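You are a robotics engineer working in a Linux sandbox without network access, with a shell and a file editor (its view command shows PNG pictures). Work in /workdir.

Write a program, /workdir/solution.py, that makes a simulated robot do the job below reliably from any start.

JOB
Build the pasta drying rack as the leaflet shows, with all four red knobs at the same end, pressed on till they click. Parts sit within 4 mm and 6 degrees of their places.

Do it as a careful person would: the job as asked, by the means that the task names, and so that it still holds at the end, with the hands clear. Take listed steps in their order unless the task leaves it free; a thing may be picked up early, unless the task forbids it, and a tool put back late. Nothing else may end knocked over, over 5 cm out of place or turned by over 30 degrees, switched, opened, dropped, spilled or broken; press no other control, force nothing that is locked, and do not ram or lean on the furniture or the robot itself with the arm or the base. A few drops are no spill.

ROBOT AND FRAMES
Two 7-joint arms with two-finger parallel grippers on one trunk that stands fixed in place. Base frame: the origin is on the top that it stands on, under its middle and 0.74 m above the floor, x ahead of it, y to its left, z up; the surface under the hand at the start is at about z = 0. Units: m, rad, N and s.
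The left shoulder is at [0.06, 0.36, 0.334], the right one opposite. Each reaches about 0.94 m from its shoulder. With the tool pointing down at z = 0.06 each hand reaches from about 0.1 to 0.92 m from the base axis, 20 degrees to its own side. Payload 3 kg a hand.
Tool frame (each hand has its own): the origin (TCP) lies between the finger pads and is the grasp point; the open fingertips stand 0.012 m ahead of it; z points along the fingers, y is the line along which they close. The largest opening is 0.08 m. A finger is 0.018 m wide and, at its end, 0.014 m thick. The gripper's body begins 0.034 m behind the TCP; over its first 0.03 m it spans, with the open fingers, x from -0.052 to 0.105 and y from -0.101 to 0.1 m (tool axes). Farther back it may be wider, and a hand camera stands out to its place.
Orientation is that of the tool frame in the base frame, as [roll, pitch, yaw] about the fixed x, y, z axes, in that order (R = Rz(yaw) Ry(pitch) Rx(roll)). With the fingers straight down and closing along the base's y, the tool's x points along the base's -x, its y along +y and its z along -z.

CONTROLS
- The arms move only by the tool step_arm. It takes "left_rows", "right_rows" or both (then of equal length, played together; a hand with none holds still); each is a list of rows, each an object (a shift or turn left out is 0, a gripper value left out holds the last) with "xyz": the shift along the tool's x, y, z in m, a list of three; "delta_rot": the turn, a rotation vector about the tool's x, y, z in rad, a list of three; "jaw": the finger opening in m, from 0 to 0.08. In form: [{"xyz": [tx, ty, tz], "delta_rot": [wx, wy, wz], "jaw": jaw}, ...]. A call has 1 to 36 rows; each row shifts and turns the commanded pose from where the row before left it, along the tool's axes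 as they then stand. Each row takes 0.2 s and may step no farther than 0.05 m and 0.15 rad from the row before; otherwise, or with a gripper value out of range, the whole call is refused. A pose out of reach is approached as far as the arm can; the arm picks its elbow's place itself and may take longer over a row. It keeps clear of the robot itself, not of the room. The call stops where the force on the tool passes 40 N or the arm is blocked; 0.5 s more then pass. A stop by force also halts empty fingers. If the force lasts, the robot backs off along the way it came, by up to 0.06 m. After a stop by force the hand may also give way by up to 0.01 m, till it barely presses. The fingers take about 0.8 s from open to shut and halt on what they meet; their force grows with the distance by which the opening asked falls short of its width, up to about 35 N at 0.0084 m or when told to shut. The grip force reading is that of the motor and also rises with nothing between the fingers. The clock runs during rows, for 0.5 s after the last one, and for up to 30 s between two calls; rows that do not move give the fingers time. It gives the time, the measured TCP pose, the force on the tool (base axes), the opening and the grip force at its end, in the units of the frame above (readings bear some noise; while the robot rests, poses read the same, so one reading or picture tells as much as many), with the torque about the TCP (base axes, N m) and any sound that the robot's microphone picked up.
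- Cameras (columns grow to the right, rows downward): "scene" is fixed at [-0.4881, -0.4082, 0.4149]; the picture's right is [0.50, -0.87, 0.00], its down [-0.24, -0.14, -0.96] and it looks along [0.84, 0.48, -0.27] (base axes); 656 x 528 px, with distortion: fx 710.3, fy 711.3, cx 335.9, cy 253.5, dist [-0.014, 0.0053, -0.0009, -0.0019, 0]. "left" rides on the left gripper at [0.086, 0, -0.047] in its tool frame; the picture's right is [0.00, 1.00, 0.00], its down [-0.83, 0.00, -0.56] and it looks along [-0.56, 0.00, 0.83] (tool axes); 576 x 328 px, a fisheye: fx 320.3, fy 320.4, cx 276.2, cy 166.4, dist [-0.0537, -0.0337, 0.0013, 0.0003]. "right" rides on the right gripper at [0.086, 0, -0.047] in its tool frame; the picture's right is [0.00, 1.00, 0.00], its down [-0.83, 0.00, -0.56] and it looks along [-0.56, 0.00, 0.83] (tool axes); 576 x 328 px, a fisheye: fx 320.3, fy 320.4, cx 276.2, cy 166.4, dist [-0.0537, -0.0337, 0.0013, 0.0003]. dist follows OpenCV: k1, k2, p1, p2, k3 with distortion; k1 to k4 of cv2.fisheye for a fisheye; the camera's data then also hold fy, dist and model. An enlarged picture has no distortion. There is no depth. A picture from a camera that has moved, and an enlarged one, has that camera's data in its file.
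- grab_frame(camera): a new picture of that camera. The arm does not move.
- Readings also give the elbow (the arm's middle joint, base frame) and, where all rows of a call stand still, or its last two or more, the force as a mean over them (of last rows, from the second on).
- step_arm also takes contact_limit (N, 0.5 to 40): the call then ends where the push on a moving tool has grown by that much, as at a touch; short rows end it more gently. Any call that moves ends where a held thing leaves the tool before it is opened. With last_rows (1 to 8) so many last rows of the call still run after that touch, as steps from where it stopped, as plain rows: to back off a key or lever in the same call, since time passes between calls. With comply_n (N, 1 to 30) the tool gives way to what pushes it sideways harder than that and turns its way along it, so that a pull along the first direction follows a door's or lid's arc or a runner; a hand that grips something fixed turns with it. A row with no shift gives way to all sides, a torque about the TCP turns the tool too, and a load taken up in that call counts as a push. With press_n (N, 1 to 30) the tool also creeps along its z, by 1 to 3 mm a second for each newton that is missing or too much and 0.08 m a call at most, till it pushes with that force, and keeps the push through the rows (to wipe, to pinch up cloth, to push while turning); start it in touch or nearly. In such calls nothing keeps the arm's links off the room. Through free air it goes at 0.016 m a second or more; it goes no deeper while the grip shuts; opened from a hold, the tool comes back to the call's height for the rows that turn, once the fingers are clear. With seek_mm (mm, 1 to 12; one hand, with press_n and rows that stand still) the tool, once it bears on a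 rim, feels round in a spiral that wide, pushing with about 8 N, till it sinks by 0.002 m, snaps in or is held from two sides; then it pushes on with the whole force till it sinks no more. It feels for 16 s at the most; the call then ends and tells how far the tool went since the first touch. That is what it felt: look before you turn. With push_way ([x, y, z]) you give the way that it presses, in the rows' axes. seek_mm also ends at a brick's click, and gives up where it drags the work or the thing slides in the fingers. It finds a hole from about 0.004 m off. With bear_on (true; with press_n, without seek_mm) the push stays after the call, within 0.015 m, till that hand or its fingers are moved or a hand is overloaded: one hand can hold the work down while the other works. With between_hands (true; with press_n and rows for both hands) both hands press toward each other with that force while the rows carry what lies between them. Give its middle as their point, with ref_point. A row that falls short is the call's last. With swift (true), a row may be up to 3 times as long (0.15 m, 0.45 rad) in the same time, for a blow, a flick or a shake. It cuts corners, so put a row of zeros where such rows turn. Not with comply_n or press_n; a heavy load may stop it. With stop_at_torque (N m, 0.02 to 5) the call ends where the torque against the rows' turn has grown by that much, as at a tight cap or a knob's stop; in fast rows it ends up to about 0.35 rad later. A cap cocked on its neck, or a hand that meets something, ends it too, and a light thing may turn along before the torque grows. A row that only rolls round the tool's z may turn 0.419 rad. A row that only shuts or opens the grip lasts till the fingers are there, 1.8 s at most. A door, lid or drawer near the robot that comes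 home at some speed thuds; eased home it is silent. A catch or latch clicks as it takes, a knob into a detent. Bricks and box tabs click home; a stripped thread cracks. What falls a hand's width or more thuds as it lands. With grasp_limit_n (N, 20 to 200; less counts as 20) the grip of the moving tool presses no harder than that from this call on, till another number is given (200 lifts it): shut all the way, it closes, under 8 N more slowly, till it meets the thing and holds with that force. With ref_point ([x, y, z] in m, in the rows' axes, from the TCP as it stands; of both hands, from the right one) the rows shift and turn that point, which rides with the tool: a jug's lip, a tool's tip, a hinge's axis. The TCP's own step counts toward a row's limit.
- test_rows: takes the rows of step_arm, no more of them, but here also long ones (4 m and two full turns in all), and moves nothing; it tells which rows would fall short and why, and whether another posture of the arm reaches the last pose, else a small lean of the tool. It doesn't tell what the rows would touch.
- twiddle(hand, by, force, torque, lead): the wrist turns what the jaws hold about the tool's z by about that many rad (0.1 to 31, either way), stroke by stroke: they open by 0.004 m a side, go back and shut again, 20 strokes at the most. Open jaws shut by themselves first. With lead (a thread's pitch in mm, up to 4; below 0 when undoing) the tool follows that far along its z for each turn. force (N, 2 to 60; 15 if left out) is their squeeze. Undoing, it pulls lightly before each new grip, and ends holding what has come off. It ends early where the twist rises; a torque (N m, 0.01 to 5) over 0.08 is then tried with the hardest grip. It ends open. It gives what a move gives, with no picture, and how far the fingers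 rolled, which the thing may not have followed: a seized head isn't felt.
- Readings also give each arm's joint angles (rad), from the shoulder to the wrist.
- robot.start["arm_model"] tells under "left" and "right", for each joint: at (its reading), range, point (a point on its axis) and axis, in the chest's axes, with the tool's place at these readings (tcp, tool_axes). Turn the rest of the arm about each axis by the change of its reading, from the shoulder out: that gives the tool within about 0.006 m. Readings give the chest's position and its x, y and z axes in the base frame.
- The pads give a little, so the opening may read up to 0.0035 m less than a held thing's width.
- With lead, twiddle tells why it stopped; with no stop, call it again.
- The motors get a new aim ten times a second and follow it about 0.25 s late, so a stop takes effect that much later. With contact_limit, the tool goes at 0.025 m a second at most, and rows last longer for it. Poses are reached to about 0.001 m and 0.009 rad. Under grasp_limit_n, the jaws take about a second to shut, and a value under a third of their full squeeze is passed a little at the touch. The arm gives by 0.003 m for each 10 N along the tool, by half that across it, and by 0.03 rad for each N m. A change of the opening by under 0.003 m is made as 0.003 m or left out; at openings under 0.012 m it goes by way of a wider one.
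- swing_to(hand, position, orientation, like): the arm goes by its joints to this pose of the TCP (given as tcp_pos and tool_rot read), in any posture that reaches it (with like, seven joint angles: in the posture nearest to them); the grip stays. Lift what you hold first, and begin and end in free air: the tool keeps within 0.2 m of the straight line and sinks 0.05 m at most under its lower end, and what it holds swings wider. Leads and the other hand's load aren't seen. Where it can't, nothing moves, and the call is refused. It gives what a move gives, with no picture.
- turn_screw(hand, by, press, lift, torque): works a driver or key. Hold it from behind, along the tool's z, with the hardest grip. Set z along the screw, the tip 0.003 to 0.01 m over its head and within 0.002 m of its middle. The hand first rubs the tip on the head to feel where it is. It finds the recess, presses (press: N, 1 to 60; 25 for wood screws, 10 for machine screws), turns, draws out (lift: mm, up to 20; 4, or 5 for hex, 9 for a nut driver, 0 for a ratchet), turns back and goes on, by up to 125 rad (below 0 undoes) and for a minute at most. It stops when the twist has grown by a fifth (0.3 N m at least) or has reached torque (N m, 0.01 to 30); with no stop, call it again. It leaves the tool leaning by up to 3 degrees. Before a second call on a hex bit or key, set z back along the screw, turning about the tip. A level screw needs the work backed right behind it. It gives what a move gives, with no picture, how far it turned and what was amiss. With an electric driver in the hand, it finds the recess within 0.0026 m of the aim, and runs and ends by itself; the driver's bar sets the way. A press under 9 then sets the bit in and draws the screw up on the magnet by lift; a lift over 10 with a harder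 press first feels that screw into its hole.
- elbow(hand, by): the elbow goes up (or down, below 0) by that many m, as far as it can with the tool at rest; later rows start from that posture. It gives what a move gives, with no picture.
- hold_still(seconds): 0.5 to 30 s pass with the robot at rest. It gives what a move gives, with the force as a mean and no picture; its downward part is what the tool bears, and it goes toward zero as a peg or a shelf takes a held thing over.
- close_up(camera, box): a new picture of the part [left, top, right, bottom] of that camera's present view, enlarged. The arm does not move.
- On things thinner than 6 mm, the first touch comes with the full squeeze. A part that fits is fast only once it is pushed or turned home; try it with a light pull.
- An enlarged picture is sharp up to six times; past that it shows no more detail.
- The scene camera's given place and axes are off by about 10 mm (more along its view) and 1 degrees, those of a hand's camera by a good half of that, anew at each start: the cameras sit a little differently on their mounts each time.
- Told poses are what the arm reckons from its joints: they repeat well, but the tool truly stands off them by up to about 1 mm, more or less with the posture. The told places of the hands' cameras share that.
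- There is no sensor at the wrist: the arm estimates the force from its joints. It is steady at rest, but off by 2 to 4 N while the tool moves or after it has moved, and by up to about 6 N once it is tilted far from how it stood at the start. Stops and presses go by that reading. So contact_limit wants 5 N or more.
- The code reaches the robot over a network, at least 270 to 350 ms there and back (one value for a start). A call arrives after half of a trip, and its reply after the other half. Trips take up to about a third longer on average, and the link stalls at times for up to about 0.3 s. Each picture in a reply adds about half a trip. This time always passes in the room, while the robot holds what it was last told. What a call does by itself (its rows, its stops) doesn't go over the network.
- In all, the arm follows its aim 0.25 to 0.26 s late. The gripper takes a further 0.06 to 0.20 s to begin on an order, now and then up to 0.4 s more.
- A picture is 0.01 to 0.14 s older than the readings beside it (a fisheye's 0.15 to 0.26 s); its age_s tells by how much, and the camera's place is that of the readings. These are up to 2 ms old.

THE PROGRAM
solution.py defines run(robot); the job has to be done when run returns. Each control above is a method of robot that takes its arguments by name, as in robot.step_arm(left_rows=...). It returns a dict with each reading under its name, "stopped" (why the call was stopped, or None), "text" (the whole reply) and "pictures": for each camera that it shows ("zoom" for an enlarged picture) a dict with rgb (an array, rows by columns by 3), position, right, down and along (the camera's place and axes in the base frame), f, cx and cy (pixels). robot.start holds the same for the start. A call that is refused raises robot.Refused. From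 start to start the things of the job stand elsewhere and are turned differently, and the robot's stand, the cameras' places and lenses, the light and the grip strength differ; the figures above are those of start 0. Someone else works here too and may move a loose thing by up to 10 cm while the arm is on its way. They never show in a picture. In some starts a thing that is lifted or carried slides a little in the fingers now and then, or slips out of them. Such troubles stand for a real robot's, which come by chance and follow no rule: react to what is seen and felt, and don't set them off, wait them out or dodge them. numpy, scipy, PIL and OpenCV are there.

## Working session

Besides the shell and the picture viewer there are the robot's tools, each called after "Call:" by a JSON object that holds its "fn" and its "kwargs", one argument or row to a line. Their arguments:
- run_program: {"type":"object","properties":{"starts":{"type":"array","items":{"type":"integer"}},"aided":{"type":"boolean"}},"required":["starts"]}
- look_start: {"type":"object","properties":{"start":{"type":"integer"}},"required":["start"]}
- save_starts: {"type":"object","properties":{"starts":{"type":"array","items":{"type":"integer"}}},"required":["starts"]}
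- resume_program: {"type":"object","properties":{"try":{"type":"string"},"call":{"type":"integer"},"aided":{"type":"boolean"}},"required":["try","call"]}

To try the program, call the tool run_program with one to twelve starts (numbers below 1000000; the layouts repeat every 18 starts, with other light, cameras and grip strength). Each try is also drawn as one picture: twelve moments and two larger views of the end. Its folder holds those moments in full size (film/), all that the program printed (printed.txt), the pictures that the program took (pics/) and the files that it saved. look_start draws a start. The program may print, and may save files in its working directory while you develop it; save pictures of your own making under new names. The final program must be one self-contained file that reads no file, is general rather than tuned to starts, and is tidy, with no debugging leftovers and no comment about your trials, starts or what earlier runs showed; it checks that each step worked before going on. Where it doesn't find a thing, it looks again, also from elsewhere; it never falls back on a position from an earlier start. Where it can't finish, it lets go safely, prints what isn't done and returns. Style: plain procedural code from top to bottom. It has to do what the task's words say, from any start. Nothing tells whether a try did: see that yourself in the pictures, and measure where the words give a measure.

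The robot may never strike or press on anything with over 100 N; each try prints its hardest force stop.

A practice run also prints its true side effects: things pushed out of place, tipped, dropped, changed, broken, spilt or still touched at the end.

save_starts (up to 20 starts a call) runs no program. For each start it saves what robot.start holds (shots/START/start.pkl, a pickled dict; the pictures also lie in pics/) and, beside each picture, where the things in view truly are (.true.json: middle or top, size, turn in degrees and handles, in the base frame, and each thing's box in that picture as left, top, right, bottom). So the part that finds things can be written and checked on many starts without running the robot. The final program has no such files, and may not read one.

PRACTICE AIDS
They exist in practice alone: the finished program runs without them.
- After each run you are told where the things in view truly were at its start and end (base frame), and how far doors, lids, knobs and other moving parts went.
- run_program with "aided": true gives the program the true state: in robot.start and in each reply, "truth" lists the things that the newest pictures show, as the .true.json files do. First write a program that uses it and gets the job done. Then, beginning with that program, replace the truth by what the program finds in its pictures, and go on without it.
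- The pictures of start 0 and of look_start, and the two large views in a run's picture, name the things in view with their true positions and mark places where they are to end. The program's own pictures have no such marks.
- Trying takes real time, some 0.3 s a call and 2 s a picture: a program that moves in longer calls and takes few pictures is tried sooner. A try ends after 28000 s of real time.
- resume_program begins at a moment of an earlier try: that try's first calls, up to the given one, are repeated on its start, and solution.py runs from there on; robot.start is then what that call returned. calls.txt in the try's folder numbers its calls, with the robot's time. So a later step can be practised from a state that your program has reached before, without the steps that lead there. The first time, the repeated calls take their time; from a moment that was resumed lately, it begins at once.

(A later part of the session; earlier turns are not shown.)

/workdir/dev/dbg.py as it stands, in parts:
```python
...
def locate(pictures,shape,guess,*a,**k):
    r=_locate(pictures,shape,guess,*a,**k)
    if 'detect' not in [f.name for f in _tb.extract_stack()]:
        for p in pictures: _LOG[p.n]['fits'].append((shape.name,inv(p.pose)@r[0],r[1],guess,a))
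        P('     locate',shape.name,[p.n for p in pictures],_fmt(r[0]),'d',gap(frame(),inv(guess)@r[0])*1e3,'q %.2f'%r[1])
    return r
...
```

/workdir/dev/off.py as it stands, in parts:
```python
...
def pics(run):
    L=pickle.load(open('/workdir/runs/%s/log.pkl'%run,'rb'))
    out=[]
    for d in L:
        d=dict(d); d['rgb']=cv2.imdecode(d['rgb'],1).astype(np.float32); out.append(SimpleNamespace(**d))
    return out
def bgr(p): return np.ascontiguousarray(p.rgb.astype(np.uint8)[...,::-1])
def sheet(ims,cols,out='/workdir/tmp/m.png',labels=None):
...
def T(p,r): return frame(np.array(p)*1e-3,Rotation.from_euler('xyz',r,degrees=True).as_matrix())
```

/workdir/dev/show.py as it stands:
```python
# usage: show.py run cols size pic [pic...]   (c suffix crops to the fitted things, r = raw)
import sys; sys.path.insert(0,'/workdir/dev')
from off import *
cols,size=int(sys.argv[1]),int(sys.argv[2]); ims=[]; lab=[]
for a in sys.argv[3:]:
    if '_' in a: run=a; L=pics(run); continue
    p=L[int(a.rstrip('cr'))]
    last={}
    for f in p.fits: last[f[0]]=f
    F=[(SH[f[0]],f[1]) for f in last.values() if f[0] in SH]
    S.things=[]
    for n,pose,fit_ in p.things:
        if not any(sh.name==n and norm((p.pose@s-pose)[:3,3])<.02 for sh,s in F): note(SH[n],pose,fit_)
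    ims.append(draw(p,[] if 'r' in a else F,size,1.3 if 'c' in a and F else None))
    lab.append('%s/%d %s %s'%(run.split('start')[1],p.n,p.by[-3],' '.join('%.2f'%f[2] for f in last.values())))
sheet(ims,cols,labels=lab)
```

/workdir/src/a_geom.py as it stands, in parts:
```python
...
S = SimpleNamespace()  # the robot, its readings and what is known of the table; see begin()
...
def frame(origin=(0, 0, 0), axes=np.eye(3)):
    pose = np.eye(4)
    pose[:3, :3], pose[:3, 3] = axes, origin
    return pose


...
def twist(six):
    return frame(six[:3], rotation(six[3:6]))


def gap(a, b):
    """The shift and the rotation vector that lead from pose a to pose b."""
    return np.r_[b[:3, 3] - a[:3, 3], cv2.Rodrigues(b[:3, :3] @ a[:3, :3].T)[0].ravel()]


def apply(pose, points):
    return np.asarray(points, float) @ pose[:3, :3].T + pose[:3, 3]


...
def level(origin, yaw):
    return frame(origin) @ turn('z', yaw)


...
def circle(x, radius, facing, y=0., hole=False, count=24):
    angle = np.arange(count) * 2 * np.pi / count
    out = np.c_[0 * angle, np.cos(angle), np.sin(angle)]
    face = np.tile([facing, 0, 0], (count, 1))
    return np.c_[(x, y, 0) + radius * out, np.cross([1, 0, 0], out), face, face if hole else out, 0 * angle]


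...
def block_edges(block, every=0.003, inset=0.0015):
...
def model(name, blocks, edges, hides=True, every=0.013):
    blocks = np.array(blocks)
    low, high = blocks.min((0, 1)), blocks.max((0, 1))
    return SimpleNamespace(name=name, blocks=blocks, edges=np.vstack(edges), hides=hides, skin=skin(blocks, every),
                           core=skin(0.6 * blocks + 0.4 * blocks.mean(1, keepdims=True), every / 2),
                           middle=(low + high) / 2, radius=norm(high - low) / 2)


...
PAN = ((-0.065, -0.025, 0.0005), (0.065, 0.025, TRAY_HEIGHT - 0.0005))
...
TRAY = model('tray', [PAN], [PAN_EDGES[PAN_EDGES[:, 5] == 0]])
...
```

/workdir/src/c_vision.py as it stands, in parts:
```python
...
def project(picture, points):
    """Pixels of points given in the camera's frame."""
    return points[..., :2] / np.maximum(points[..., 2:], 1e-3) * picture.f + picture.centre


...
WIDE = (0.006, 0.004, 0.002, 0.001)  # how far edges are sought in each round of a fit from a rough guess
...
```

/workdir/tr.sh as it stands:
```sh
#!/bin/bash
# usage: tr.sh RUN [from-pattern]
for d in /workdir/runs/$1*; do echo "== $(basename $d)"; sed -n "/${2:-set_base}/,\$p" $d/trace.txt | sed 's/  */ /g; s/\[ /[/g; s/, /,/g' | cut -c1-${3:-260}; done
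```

Call:
{"fn": "run_program", "kwargs": {
  "starts": [20,23,28],
  "aided": true
}}

```text
start 20: the program ran to its end; ended at 292 s after 142 calls; force stops 0; side effects: none; picture: runs/018_start20/film.png
truly, at the start (base frame, m): pasta rack base middle [0.237, -0.005, 0.019], turned 51.0 degrees; flour tray middle [0.393, -0.261, 0.018], turned -94.0 degrees; rack upright middle [0.315, -0.362, 0.094], turned -94.0 degrees; rack upright middle [0.31, -0.427, 0.094], turned -94.0 degrees; drying rod middle [0.242, 0.364, 0.027], turned 168.0 degrees; drying rod middle [0.291, 0.354, 0.027], turned 168.0 degrees; drying rod middle [0.34, 0.343, 0.027], turned 168.0 degrees; drying rod middle [0.389, 0.332, 0.027], turned -12.0 degrees; rod knob middle [0.242, -0.211, 0.021], turned -5.0 degrees; rod knob middle [0.237, -0.271, 0.021], turned -5.0 degrees; rod knob middle [0.301, -0.216, 0.021], turned -5.0 degrees; rod knob middle [0.297, -0.276, 0.021], turned -5.0 degrees; pasta rack leaflet middle [0.582, 0.263, 0.133], turned -88.0 degrees; upright board middle [0.319, -0.318, 0.015], turned -94.0 degrees; gingham napkin middle [0.326, -0.618, 0.021], its own corners [[0.291, -0.567, 0.0], [0.237, -0.638, 0.0], [0.437, -0.716, 0.0], [0.397, -0.549, 0.0]], 32% lying open
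truly, at the end (base frame, m): pasta rack base middle [0.37, 0.029, 0.019], turned 90.0 degrees; flour tray middle [0.37, 0.029, 0.04], turned -90.0 degrees; rack upright middle [0.37, 0.12, 0.094], turned -90.0 degrees; rack upright middle [0.369, -0.061, 0.094], turned -90.0 degrees; drying rod middle [0.242, 0.364, 0.027], turned 168.0 degrees; drying rod middle [0.291, 0.354, 0.027], turned 168.0 degrees; drying rod middle [0.34, 0.343, 0.027], turned 168.0 degrees; drying rod middle [0.389, 0.332, 0.027], turned -12.0 degrees; rod knob middle [0.242, -0.211, 0.021], turned -4.0 degrees; rod knob middle [0.237, -0.271, 0.021], turned -4.0 degrees; rod knob middle [0.301, -0.216, 0.021], turned -4.0 degrees; rod knob middle [0.297, -0.276, 0.021], turned -4.0 degrees; rod board middle [0.315, 0.348, 0.014], turned -102.0 degrees; pasta rack leaflet middle [0.582, 0.263, 0.133], turned -88.0 degrees; gingham napkin middle [0.326, -0.618, 0.021], its own corners [[0.291, -0.567, 0.0], [0.237, -0.638, 0.0], [0.437, -0.716, 0.0], [0.397, -0.549, 0.0]], 32% lying open; upright board middle [0.319, -0.318, 0.015], turned -94.0 degrees

start 23: the program ran to its end; ended at 264 s after 130 calls; force stops 0; side effects: pasta tray is still touched; picture: runs/018_start23/film.png
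truly, at the start (base frame, m): pasta rack base middle [0.337, 0.195, 0.019], turned -99.0 degrees; flour tray middle [0.442, -0.021, 0.018], turned -126.0 degrees; rack upright middle [0.328, -0.16, 0.094], turned -90.0 degrees; rack upright middle [0.328, -0.225, 0.094], turned -90.0 degrees; drying rod middle [0.245, 0.563, 0.027], turned 174.0 degrees; drying rod middle [0.295, 0.557, 0.027], turned 174.0 degrees; drying rod middle [0.346, 0.552, 0.027], turned 174.0 degrees; drying rod middle [0.395, 0.547, 0.027], turned -6.0 degrees; rod knob middle [0.243, -0.015, 0.021], turned 0.0 degrees; rod knob middle [0.243, -0.075, 0.021], turned 0.0 degrees; rod knob middle [0.303, -0.015, 0.021], turned 0.0 degrees; rod knob middle [0.303, -0.075, 0.021], turned 0.0 degrees; pasta rack leaflet middle [0.596, 0.498, 0.133], turned -85.0 degrees; rod board middle [0.32, 0.555, 0.014], turned -96.0 degrees
truly, at the end (base frame, m): pasta rack base middle [0.37, 0.204, 0.019], turned -90.0 degrees; flour tray middle [0.369, 0.197, 0.215], turned -91.0 degrees; rack upright middle [0.369, 0.294, 0.094], turned 90.0 degrees; rack upright middle [0.37, 0.114, 0.094], turned 90.0 degrees; drying rod middle [0.245, 0.563, 0.027], turned 174.0 degrees; drying rod middle [0.295, 0.557, 0.027], turned 174.0 degrees; drying rod middle [0.346, 0.552, 0.027], turned 174.0 degrees; drying rod middle [0.395, 0.547, 0.027], turned -6.0 degrees; rod knob middle [0.243, -0.015, 0.021], turned 0.0 degrees; rod knob middle [0.243, -0.075, 0.021], turned 0.0 degrees; rod knob middle [0.303, -0.015, 0.021], turned 0.0 degrees; rod knob middle [0.303, -0.075, 0.021], turned 0.0 degrees; pasta rack leaflet middle [0.596, 0.498, 0.133], turned -85.0 degrees; rod board middle [0.32,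 0.555, 0.014], turned -96.0 degrees; upright board middle [0.328, -0.115, 0.015], turned -90.0 degrees

start 28: the program ran to its end; ended at 83 s after 38 calls; force stops 0; side effects: none; picture: runs/018_start28/film.png
truly, at the start (base frame, m): pasta rack base middle [0.136, 0.159, 0.019], turned 180.0 degrees; flour tray middle [0.354, -0.048, 0.018], turned -121.0 degrees; rack upright middle [0.271, -0.214, 0.094], turned -89.0 degrees; rack upright middle [0.272, -0.279, 0.094], turned -89.0 degrees; drying rod middle [0.194, 0.472, 0.027], turned -175.0 degrees; drying rod middle [0.244, 0.477, 0.027], turned -175.0 degrees; drying rod middle [0.295, 0.481, 0.027], turned -175.0 degrees; drying rod middle [0.344, 0.485, 0.027], turned 5.0 degrees; rod knob middle [0.183, -0.071, 0.021], turned 1.0 degrees; rod knob middle [0.184, -0.131, 0.021], turned 1.0 degrees; rod knob middle [0.243, -0.07, 0.021], turned 1.0 degrees; rod knob middle [0.244, -0.13, 0.021], turned 1.0 degrees; pasta rack leaflet middle [0.553, 0.433, 0.133], turned -90.0 degrees; rod board middle [0.269, 0.479, 0.014], turned -85.0 degrees
truly, at the end (base frame, m): pasta rack base middle [0.136, 0.159, 0.019], turned 180.0 degrees; flour tray middle [0.354, -0.048, 0.018], turned -121.0 degrees; rack upright middle [0.271, -0.214, 0.094], turned -89.0 degrees; rack upright middle [0.272, -0.279, 0.094], turned -89.0 degrees; drying rod middle [0.194, 0.472, 0.027], turned -175.0 degrees; drying rod middle [0.244, 0.477, 0.027], turned -175.0 degrees; drying rod middle [0.295, 0.481, 0.027], turned -175.0 degrees; drying rod middle [0.344, 0.485, 0.027], turned 5.0 degrees; rod knob middle [0.183, -0.071, 0.021], turned 1.0 degrees; rod knob middle [0.184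, -0.131, 0.021], turned 1.0 degrees; rod knob middle [0.243, -0.07, 0.021], turned 1.0 degrees; rod knob middle [0.244, -0.13, 0.021], turned 1.0 degrees; pasta rack leaflet middle [0.553, 0.433, 0.133], turned -90.0 degrees; rod board middle [0.269, 0.479, 0.014], turned -85.0 degrees
```

```bash
cd /workdir && ./tr.sh 018_start20 fit_tray; ./tr.sh 018_start23 fit_tray;  ./tr.sh 018_start28 set_base; grep -h -c REFUSED runs/018*/trace.txt; grep -h '^\[' runs/018*/trace.txt
```

```text
== 018_start20
#110 221.4s > fit_tray []
#111 224.5s > examine [right,trayT[395.3,-261.0,9.7][-0.0,0.0,85.4]]
 locate tray [36,37] T[392.3,-259.9,5.8][-0.1,0.1,85.4] d [1.1 0.6 1.5 -1.9 2. -2.4] q 0.79
 #115 230.7s examine -> trayT[392.3,-259.9,5.8][-0.1,0.1,85.4]
 #115 230.7s choose_grasp -> [T[26.5,0.0,19.0][180.0,0.0,180.0],0.05,0.07,T[0.0,0.0,0.0][0.0,0.0,180.0]]
 locate tray [38] T[393.7,-257.4,6.1][-0.1,0.1,84.3] d [2.6 -1.1 0.3 0.1 -0.3 -18. ] q 0.79
 locate upright [39,40] T[371.1,119.8,160.6][0.0,-0.1,-90.2] d [0.3 0.1 0.2 1.7 2.5 1.6] q 0.98
 locate tray [39,40] T[370.2,24.8,206.3][0.3,0.3,-90.1] d [4.7 -0.8 4.3 1.5 7.4 -2.2] q 0.79
 #133 268.3s step_arm ["stopped in row 3 (right hand): the force on the tool changed by as much as was asked; the commanded pose now lies on the row's line,as far along as the tool got"] r F[2. -0.9 -0.8] M[0.08,0.21,0.19] p[371.7,59.4,51.8] w49.5
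 #133 268.3s move [right,T[370.8,59.8,46.7][-180.0,-0.5,-90.2]] -> False
tray T[0.2,0.3,5.2][0.3,0.3,-0.0] [2. -0.9 -0.8]
 locate base [41] T[370.0,28.9,31.9][0.0,-0.0,-90.3] d [-0.1 -0.6 -0.2 -0. -0. -1.4] q 0.99
 locate tray [41] T[371.2,28.8,35.5][0.3,0.3,-90.1] d [-0.2 0.3 -1.7 -0.3 0.3 1.2] q 0.64
tray in base T[0.1,1.2,3.6][0.3,0.4,0.1]
 #137 276.7s fit_tray -> None
CHECKPOINT 137
#137 276.7s > fit_rod [-0.066]
#138 280.1s > examine [left,rodT[261.9,458.3,26.9][0.0,0.0,-102.2]]
 locate rod [42,43] T[262.5,457.4,27.8][-0.0,-0.0,-102.2] d [-0.1 -0.1 0.5 -0. -0.3 -0.2] q 0.76
 #142 291.1s examine -> rodT[262.5,457.4,27.8][-0.0,-0.0,-102.2]
 #142 291.1s choose_grasp -> None
SETBACK the rod lies where it cannot be taken ['fit_rod','pick','require']
real 396 cpu 50 pics 44
== 018_start23
#112 226.3s > fit_tray []
#113 231.1s > examine [right,trayT[443.7,-21.9,10.2][0.0,0.0,52.5]]
 locate tray [36,37] T[442.5,-19.8,5.1][0.0,0.9,53.7] d [1.8 -0. -1.7 0.2 16.1 -13. ] q 0.64
 #117 238.8s examine -> trayT[442.5,-19.8,5.1][0.0,0.9,53.7]
 #117 238.8s choose_grasp -> [T[26.5,0.0,19.0][180.0,0.0,180.0],0.05,0.07,T[0.0,0.0,0.0][0.0,0.0,180.0]]
 locate tray [38] T[445.0,-16.9,5.3][0.0,0.9,54.9] d [3.9 -0.3 0.3 0.1 -0.8 21. ] q 0.67
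 locate upright [39,40] T[369.5,293.9,160.7][0.1,-0.1,-90.0] d [0. -0.1 0.5 1.5 2.5 1.7] q 0.96
 locate tray [39,40] T[370.1,208.1,205.9][0.2,-3.4,-90.0] d [-5.2 0. 3.6 0.3 -57.9 -0.6] q 0.33
 locate tray [39,40] T[370.6,203.9,203.1][0.4,7.2,-89.9] d [-0.1 0.6 2.2 2.5 74.1 0.2] q 0.32
 locate tray [39,40] T[370.0,206.1,205.8][0.2,-4.2,-90.1] d [-4. -0.1 2.3 0.2 -19.9 -1.8] q 0.34
 locate tray [39,40] T[370.2,202.1,201.6][0.3,8.8,-90.0] d [2.8 0.2 2.3 1.8 50.6 -0.9] q 0.34
 locate tray [39,40] T[369.9,203.8,206.0][0.1,-5.4,-89.9] d [-2.6 -0.1 1.1 -1.2 11.4 1.6] q 0.41
 locate tray [39,40] T[370.7,204.3,199.9][0.3,11.0,-89.9] d [1.7 0.6 1.8 1. 36.8 -0.1] q 0.26
 locate tray [39,40] T[370.1,202.1,206.2][0.1,-6.4,-89.9] d [-1.8 0. -0.2 -1.8 47.5 2.3] q 0.33
 locate tray [39,40] T[370.7,206.2,198.5][0.2,12.9,-89.9] d [0.9 0.5 1.6 -1.6 17. -0.4] q 0.25
 locate tray [39,40] T[370.5,199.3,209.4][0.2,-10.9,-90.0] d [0.6 0.5 1.1 0.7 21.5 0.2] q 0.30
 locate tray [39,40] T[370.1,208.2,196.3][0.3,15.6,-89.9] d [0.4 -0. 0.3 -0.2 11.4 0.1] q 0.21
 locate tray [39,40] T[368.4,197.9,212.9][0.2,-14.6,-90.0] d [1.8 -1.6 2.7 0.4 9.2 0.4] q 0.36
 locate tray [39,40] T[370.3,210.3,194.3][0.3,17.8,-89.9] d [-0.1 0.1 -0.7 -0.5 -1.5 -0. ] q 0.22
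 locate tray [39,40] T[369.5,196.5,213.7][0.2,-15.9,-90.1] d [2.6 -0.5 1.6 -0. 37.9 0. ] q 0.37
 locate tray [39,40] T[370.3,211.1,194.5][0.3,18.0,-89.9] d [0.1 0.1 0.6 -0.4 -50.5 0.2] q 0.21
 locate tray [39,40] T[369.8,195.0,214.3][0.2,-17.1,-90.1] d [3.3 -0.2 0.1 0.6 68.7 0.3] q 0.37
SETBACK the tray is not to be made out in the fingers ['fit_tray','sight','refit_held','require']
real 358 cpu 49 pics 41
== 018_start28
#31 37.1s > set_base []
#31 37.1s > examine [right,baseT[133.7,158.2,31.6][-0.0,-0.0,-0.3]]
 locate base [14,15] T[135.0,159.1,31.8][-0.0,-0.1,-0.2] d [1. 0.2 -0.3 -0.3 -2.6 -0. ] q 0.98
 #35 76.1s examine -> baseT[135.0,159.1,31.8][-0.0,-0.1,-0.2]
 #38 82.8s travel [right,T[135.0,159.1,95.3][180.0,0.0,-0.2]] -> False
SETBACK the way to the base is blocked ['set_base','close_on','require']
real 143 cpu 44 pics 17
0
0
0
[-1000.  -764.     0.] [ 720.  628. 2000.]
[-1000.  -558.     0.] [ 728.  828. 2000.]
[-1000.  -606.     0.] [ 678.  780. 2000.]
```

```bash
cd /workdir && python3 dev/show.py 4 450 018_start20 36c 37c 39c 41c 018_start23 36c 37c 38c 39c
```

```text
(no output)
```

View /workdir/tmp/m.png

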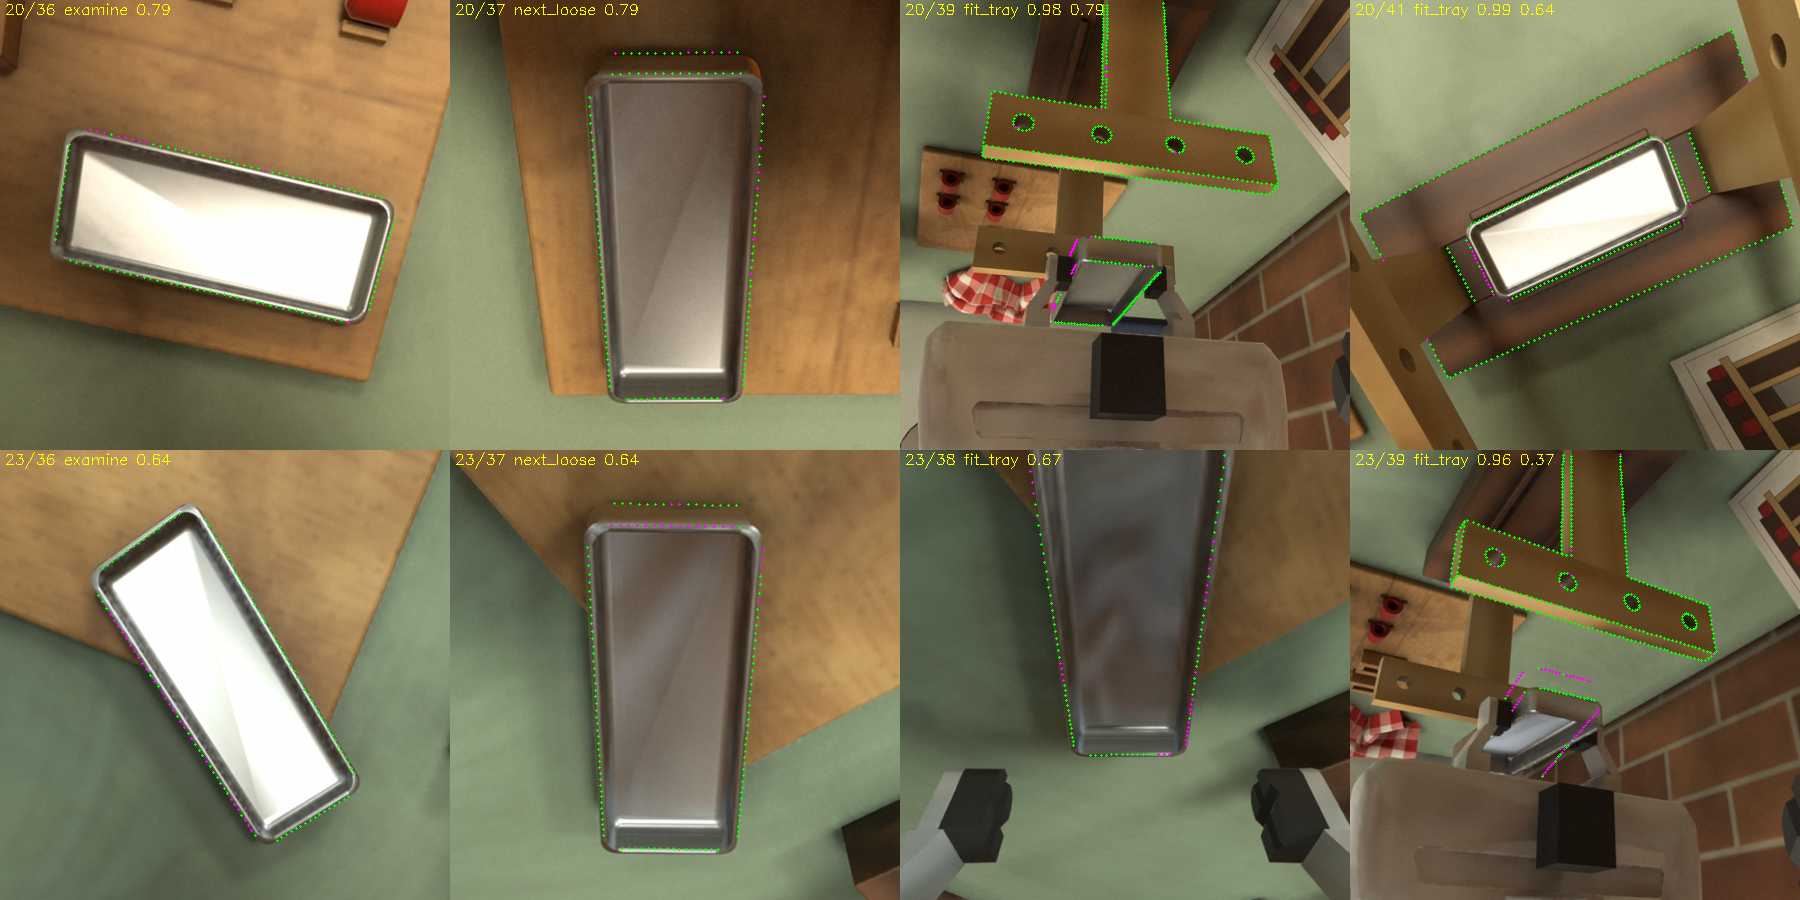

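```bash
cd /workdir && cat > tmp/t1.py <<'E'
import sys; sys.path.insert(0,'/workdir/dev')
from off import *
ims=[]
for run,n,tr in (('018_start20',36,T((393,-261,10),(0,0,86))),('018_start20',37,T((393,-261,10),(0,0,86))),('018_start23',37,T((442,-21,10),(0,0,54))),('018_start23',38,T((442,-21,10),(0,0,54)))):
    p=pics(run)[n]; im=bgr(p); s=inv(p.pose)@tr
    px=project(p,apply(s,TRAY.skin)); lo,hi=px.min(0),px.max(0); m=int(min(len(im),(hi-lo).max()*1.1)); o=np.clip((lo+hi)/2-m/2,0,len(im)-m).astype(int)
    k=850/m; im=cv2.resize(im[o[1]:o[1]+m,o[0]:o[0]+m],(850,850),interpolation=cv2.INTER_CUBIC)
    for a,b,z,c in ((.065,.025,.016,(0,255,0)),(.063,.023,.016,(255,0,0)),(.063,.023,.002,(0,0,255)),(.065,.025,0,(0,255,255))):
        P=np.array([(a,b,z),(-a,b,z),(-a,-b,z),(a,-b,z),(a,b,z)])
        for u,v in zip(P,P[1:]):
            for q in project(p,apply(s,np.linspace(u,v,12))): cv2.circle(im,tuple(np.rint((q-o+.5)*k-.5).astype(int).tolist()),2,c,-1)
    ims.append(im)
sheet(ims,2)
E
python3 tmp/t1.py
```

```text
(no output)
```

View /workdir/tmp/m.png

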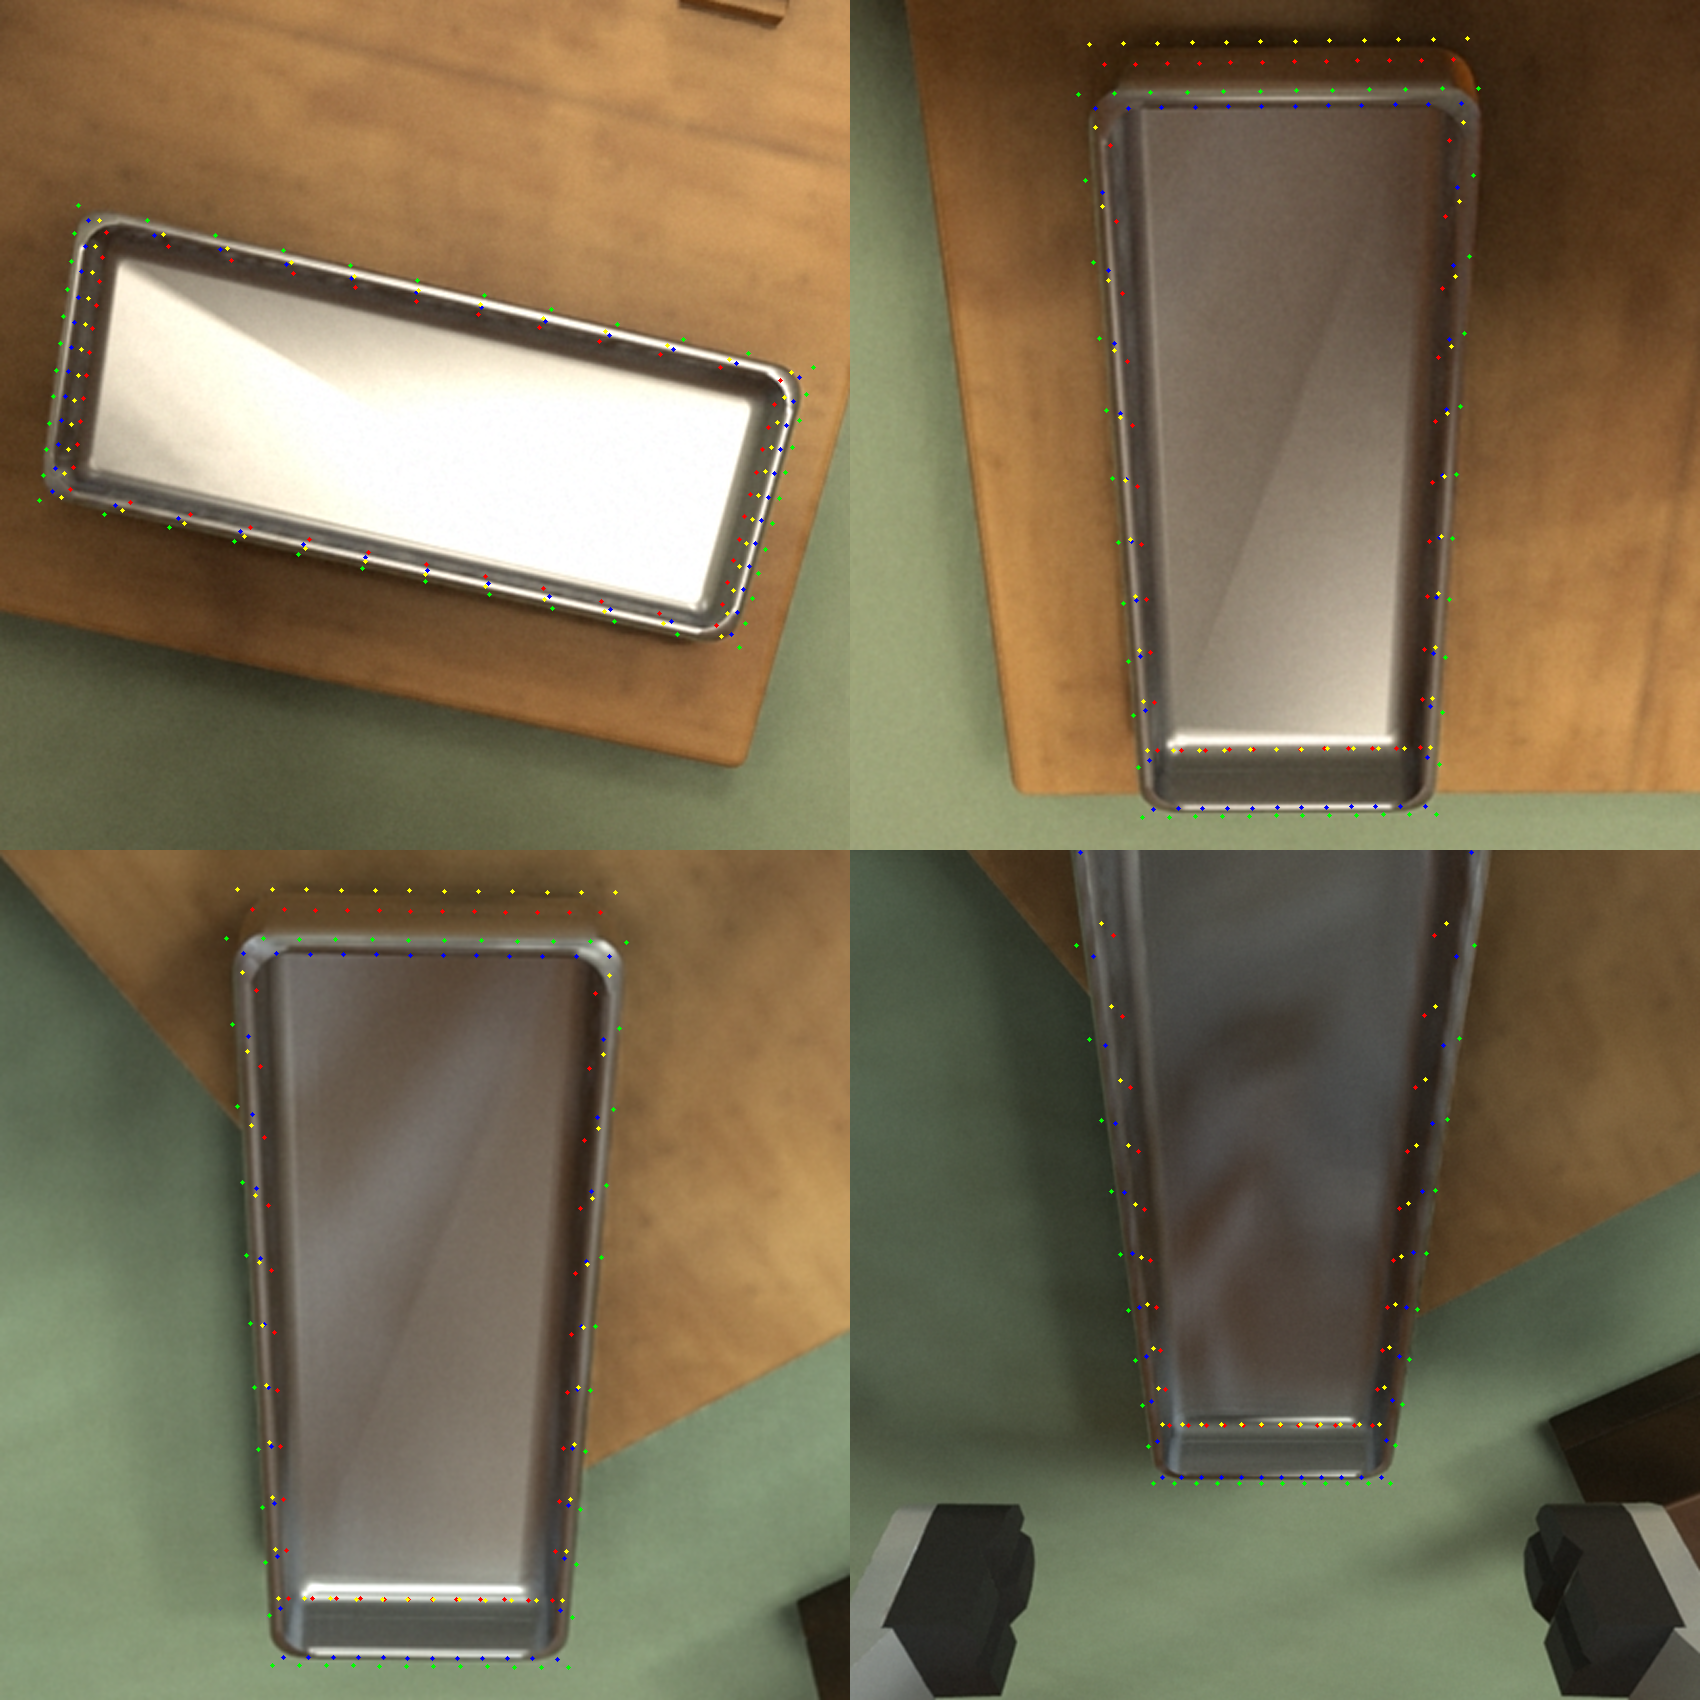

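```bash
cd /workdir && cat > tmp/t2.py <<'E'
import sys; sys.path.insert(0,'/workdir/dev')
from off import *
import off
np.set_printoptions(precision=1)
def hue(p,k=400):
    return SimpleNamespace(**{**vars(p),'rgb':k*(p.rgb+4)/(p.rgb+4).sum(2,keepdims=True)})
def tray(a,b,z):
    E=block_edges(((-a,-b,0),(a,b,z)),inset=.007); return model('tray',[PAN],[E[E[:,2]==z]*np.r_[[1]*6,[0]*7]],False)
cases=[('018_start20',[36,37],T((393,-261,10),(0,0,86))),('018_start20',[38],T((393,-261,10),(0,0,86))),('018_start23',[36,37],T((442,-21,10),(0,0,54))),('018_start23',[38],T((442,-21,10),(0,0,54))),('018_start23',[39,40],T((369,197,207),(0,0,-91))),('018_start20',[41],T((370,29,32),(0,0,-90)))]
P={r:pics(r) for r in ('018_start20','018_start23','011_start19','011_start23','010_start20')}
for r in ('011_start19','011_start23','010_start20'):
    ns=[p.n for p in P[r] if any(f[0]=='tray' for f in p.fits)]
    if ns:
        t=[t for t in P[r][ns[0]].truth if 'tray' in t['name']][0]; cases.append((r,ns[:2],level(np.array(t['centre'])-(0,0,.008),t['yaw'])))
rng=np.random.default_rng(0)
for M,f in ((tray(.0645,.0245,.0153),hue),(tray(.0648,.0248,.015),hue),(tray(.0638,.0238,.0155),lambda p:p)):
  print()
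  for r,ns,tr in cases:
    ps=[f(P[r][n]) for n in ns]; S.things=[]; out=[]
    for i in range(3):
        g=tr@twist(rng.normal(size=6)*[.002,.002,.002*(len(ns)>1),0,0,.02])
        pose,q=locate(ps,M,g,(.003,.003,.005 if len(ns)>1 else 1e-4,.02 if len(ns)>1 else 1e-4,.02 if len(ns)>1 else 1e-4,.1),WIDE); out.append('%s %.2f'%(gap(frame(),inv(tr)@pose)*1e3,q))
    print(r[-2:],ns,*out)
E
python3 tmp/t2.py | sed 's/  */ /g'
```

```text
20 [36, 37] [-0.8 0.2 0.3 -0.3 0.8 -1.9] 0.79 [ -0.3 -0.1 1.9 1.6 15.5 -10.4] 0.92 [ -0.9 0.3 -0.3 -0.5 -12.9 -16.5] 0.87
20 [38] [ -0.3 -0.8 -0. -0. 0. -10.8] 0.69 [ -0.2 -0.8 -0. -0. 0. -11.1] 0.71 [ -0.7 -0.8 -0. 0. -0. -11.7] 0.70
23 [36, 37] [-0.6 0. -0.4 1.2 -2.3 -5.8] 0.90 [-0.2 -0. 0.7 1.6 18.1 -3.6] 0.91 [-0.2 0. 0.7 2.1 18. -3.7] 0.91
23 [38] [-0.7 0.6 0. -0. -0. -9.1] 0.86 [-0.4 0.6 0. -0. 0. -9.1] 0.93 [ 0.3 0.6 0. 0. 0. -9.4] 0.88
23 [39, 40] [ 1.4 1.9 1.3 12.2 4.7 17.6] 0.80 [ 0.9 2.5 1.3 1.2 6.5 10.3] 0.67 [ 0. 2.1 1.3 9.8 11. 19.6] 0.70
20 [41] [ 0.1 -0.2 -0. 0. -0. 0.7] 0.99 [ 0.1 -0.2 -0. -0. -0. 0.6] 0.97 [ 0.1 -0.2 -0. -0. -0. 0.5] 0.97
19 [34, 35] [-3.4 1.3 -4.4 0.9 5.8 -2.6] 0.64 [ 0.3 0.6 0.9 -0.3 -21. -2.7] 0.92 [ 0.3 0.6 0.8 1.4 -21.2 -3.2] 0.91
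23 [34, 35] [ 0. 0.5 1.2 -1.5 -20.6 -2.8] 0.93 [ 0.3 0.4 0.3 -0.1 0.1 -3.9] 0.94 [ 0. 0.5 1.3 -0.6 -20.5 -2.9] 0.93

20 [36, 37] [ -0.4 -0.2 0.4 -0.3 1.8 -10.4] 0.96 [ -0.4 -0.2 0.4 0.3 2.1 -10.5] 0.96 [ -0.4 -0.2 0.4 0. 1.9 -10.4] 0.97
20 [38] [ -0.5 -0.5 0. -0. 0. -11. ] 0.84 [ 0.2 -0.4 0. -0. 0. -9.7] 0.81 [ -0.1 -0.4 0. -0. 0. -10. ] 0.84
23 [36, 37] [-0.3 -0. -0.6 0. 1.6 -3.6] 0.95 [-0.3 0. -0.6 2.3 1.6 -3.7] 0.95 [-0.3 -0. -0.6 1. 1.4 -3.7] 0.95
23 [38] [-0.3 0.6 0. -0. 0. -3.7] 0.95 [ 0.2 0.5 -0. -0. 0. -3.9] 0.94 [-0.1 0.6 0. -0. 0. -4. ] 0.94
23 [39, 40] [ 1.4 1.9 1.4 9.3 7.7 13.2] 0.66 [ 1.1 1.9 1.5 12.3 8. 14.6] 0.72 [ 1. 1.8 1.5 12.4 8.8 18.8] 0.70
20 [41] [-0.6 0. 0. -0. 0. -5.2] 0.92 [ 0.6 0. 0. -0. 0. -5. ] 0.84 [-0.1 6.4 -0. -0. 0. -3.1] 0.79
19 [34, 35] [ 0.1 0.4 0.7 -0.4 -26.2 -5.5] 0.94 [ -1.2 0.6 -1. 2.6 -16.2 -3.3] 0.84 [ 0.1 0.4 0.7 1.2 -26.1 -5.5] 0.95
23 [34, 35] [ 0.1 0.5 0.1 -0.2 -4.3 -2.3] 0.93 [ 0.1 0.5 0. -2. -4. -2.3] 0.93 [ 0.1 0.5 -0. -1.8 -4. -2.3] 0.93

20 [36, 37] [ -0. -0.1 -2. 0.4 -11.6 -10.3] 0.99 [ 0.1 -0.1 -1.2 0.3 8.9 -11.6] 0.96 [ -0. 0.3 -0.5 0.9 11.9 -11.5] 0.91
20 [38] [ -0.3 -0.3 0. -0. -0. -34.8] 0.82 [ 0.3 -1.4 -0. -0. 0. -10.1] 0.94 [ -0.3 -0.4 0. -0. -0. -26.9] 0.80
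23 [36, 37] [ 0.3 -0.2 -1.3 -0.4 2.2 -4.6] 1.00 [ 0.3 -0.2 -1.3 -2.2 2.4 -4.6] 1.00 [ 0.3 -0.2 -1.3 -1.6 2.3 -4.6] 1.00
23 [38] [ 0.8 -0. -0. 0. -0. 17.3] 0.88 [ 0.8 1.6 -0. 0. 0. -4. ] 0.91 [ 0.8 -0. -0. 0. -0. 17.2] 0.89
23 [39, 40] [-2. 1.1 1.5 -1.7 18.3 11.9] 0.77 [ 0.6 -0.7 0.5 -2.2 15.5 11.3] 0.74 [ 1.1 -0.5 0.4 -1.8 14.4 10.8] 0.71
20 [41] [ 0. 0.7 -0. 0. -0. 0.2] 1.00 [-0.5 -0.6 -0. 0. -0. -0.8] 0.99 [ 0.8 -0.6 -0. 0. -0. -0.8] 1.00
19 [34, 35] [ 1.1 0.2 -0.7 -1.2 -6.2 -4. ] 0.91 [ 0.2 1.3 -1.8 0.6 1.1 -2. ] 0.97 [-0.1 0.3 -0.6 1.3 -2.5 -4.3] 0.91
23 [34, 35] [-0.6 0.1 0. -1.1 -3.9 -5.4] 0.99 [-0.9 0.7 -0.8 1.1 -1.1 -5.1] 0.98 [-0.6 0.1 0.1 -1.4 -3.8 -5.3] 0.99
```

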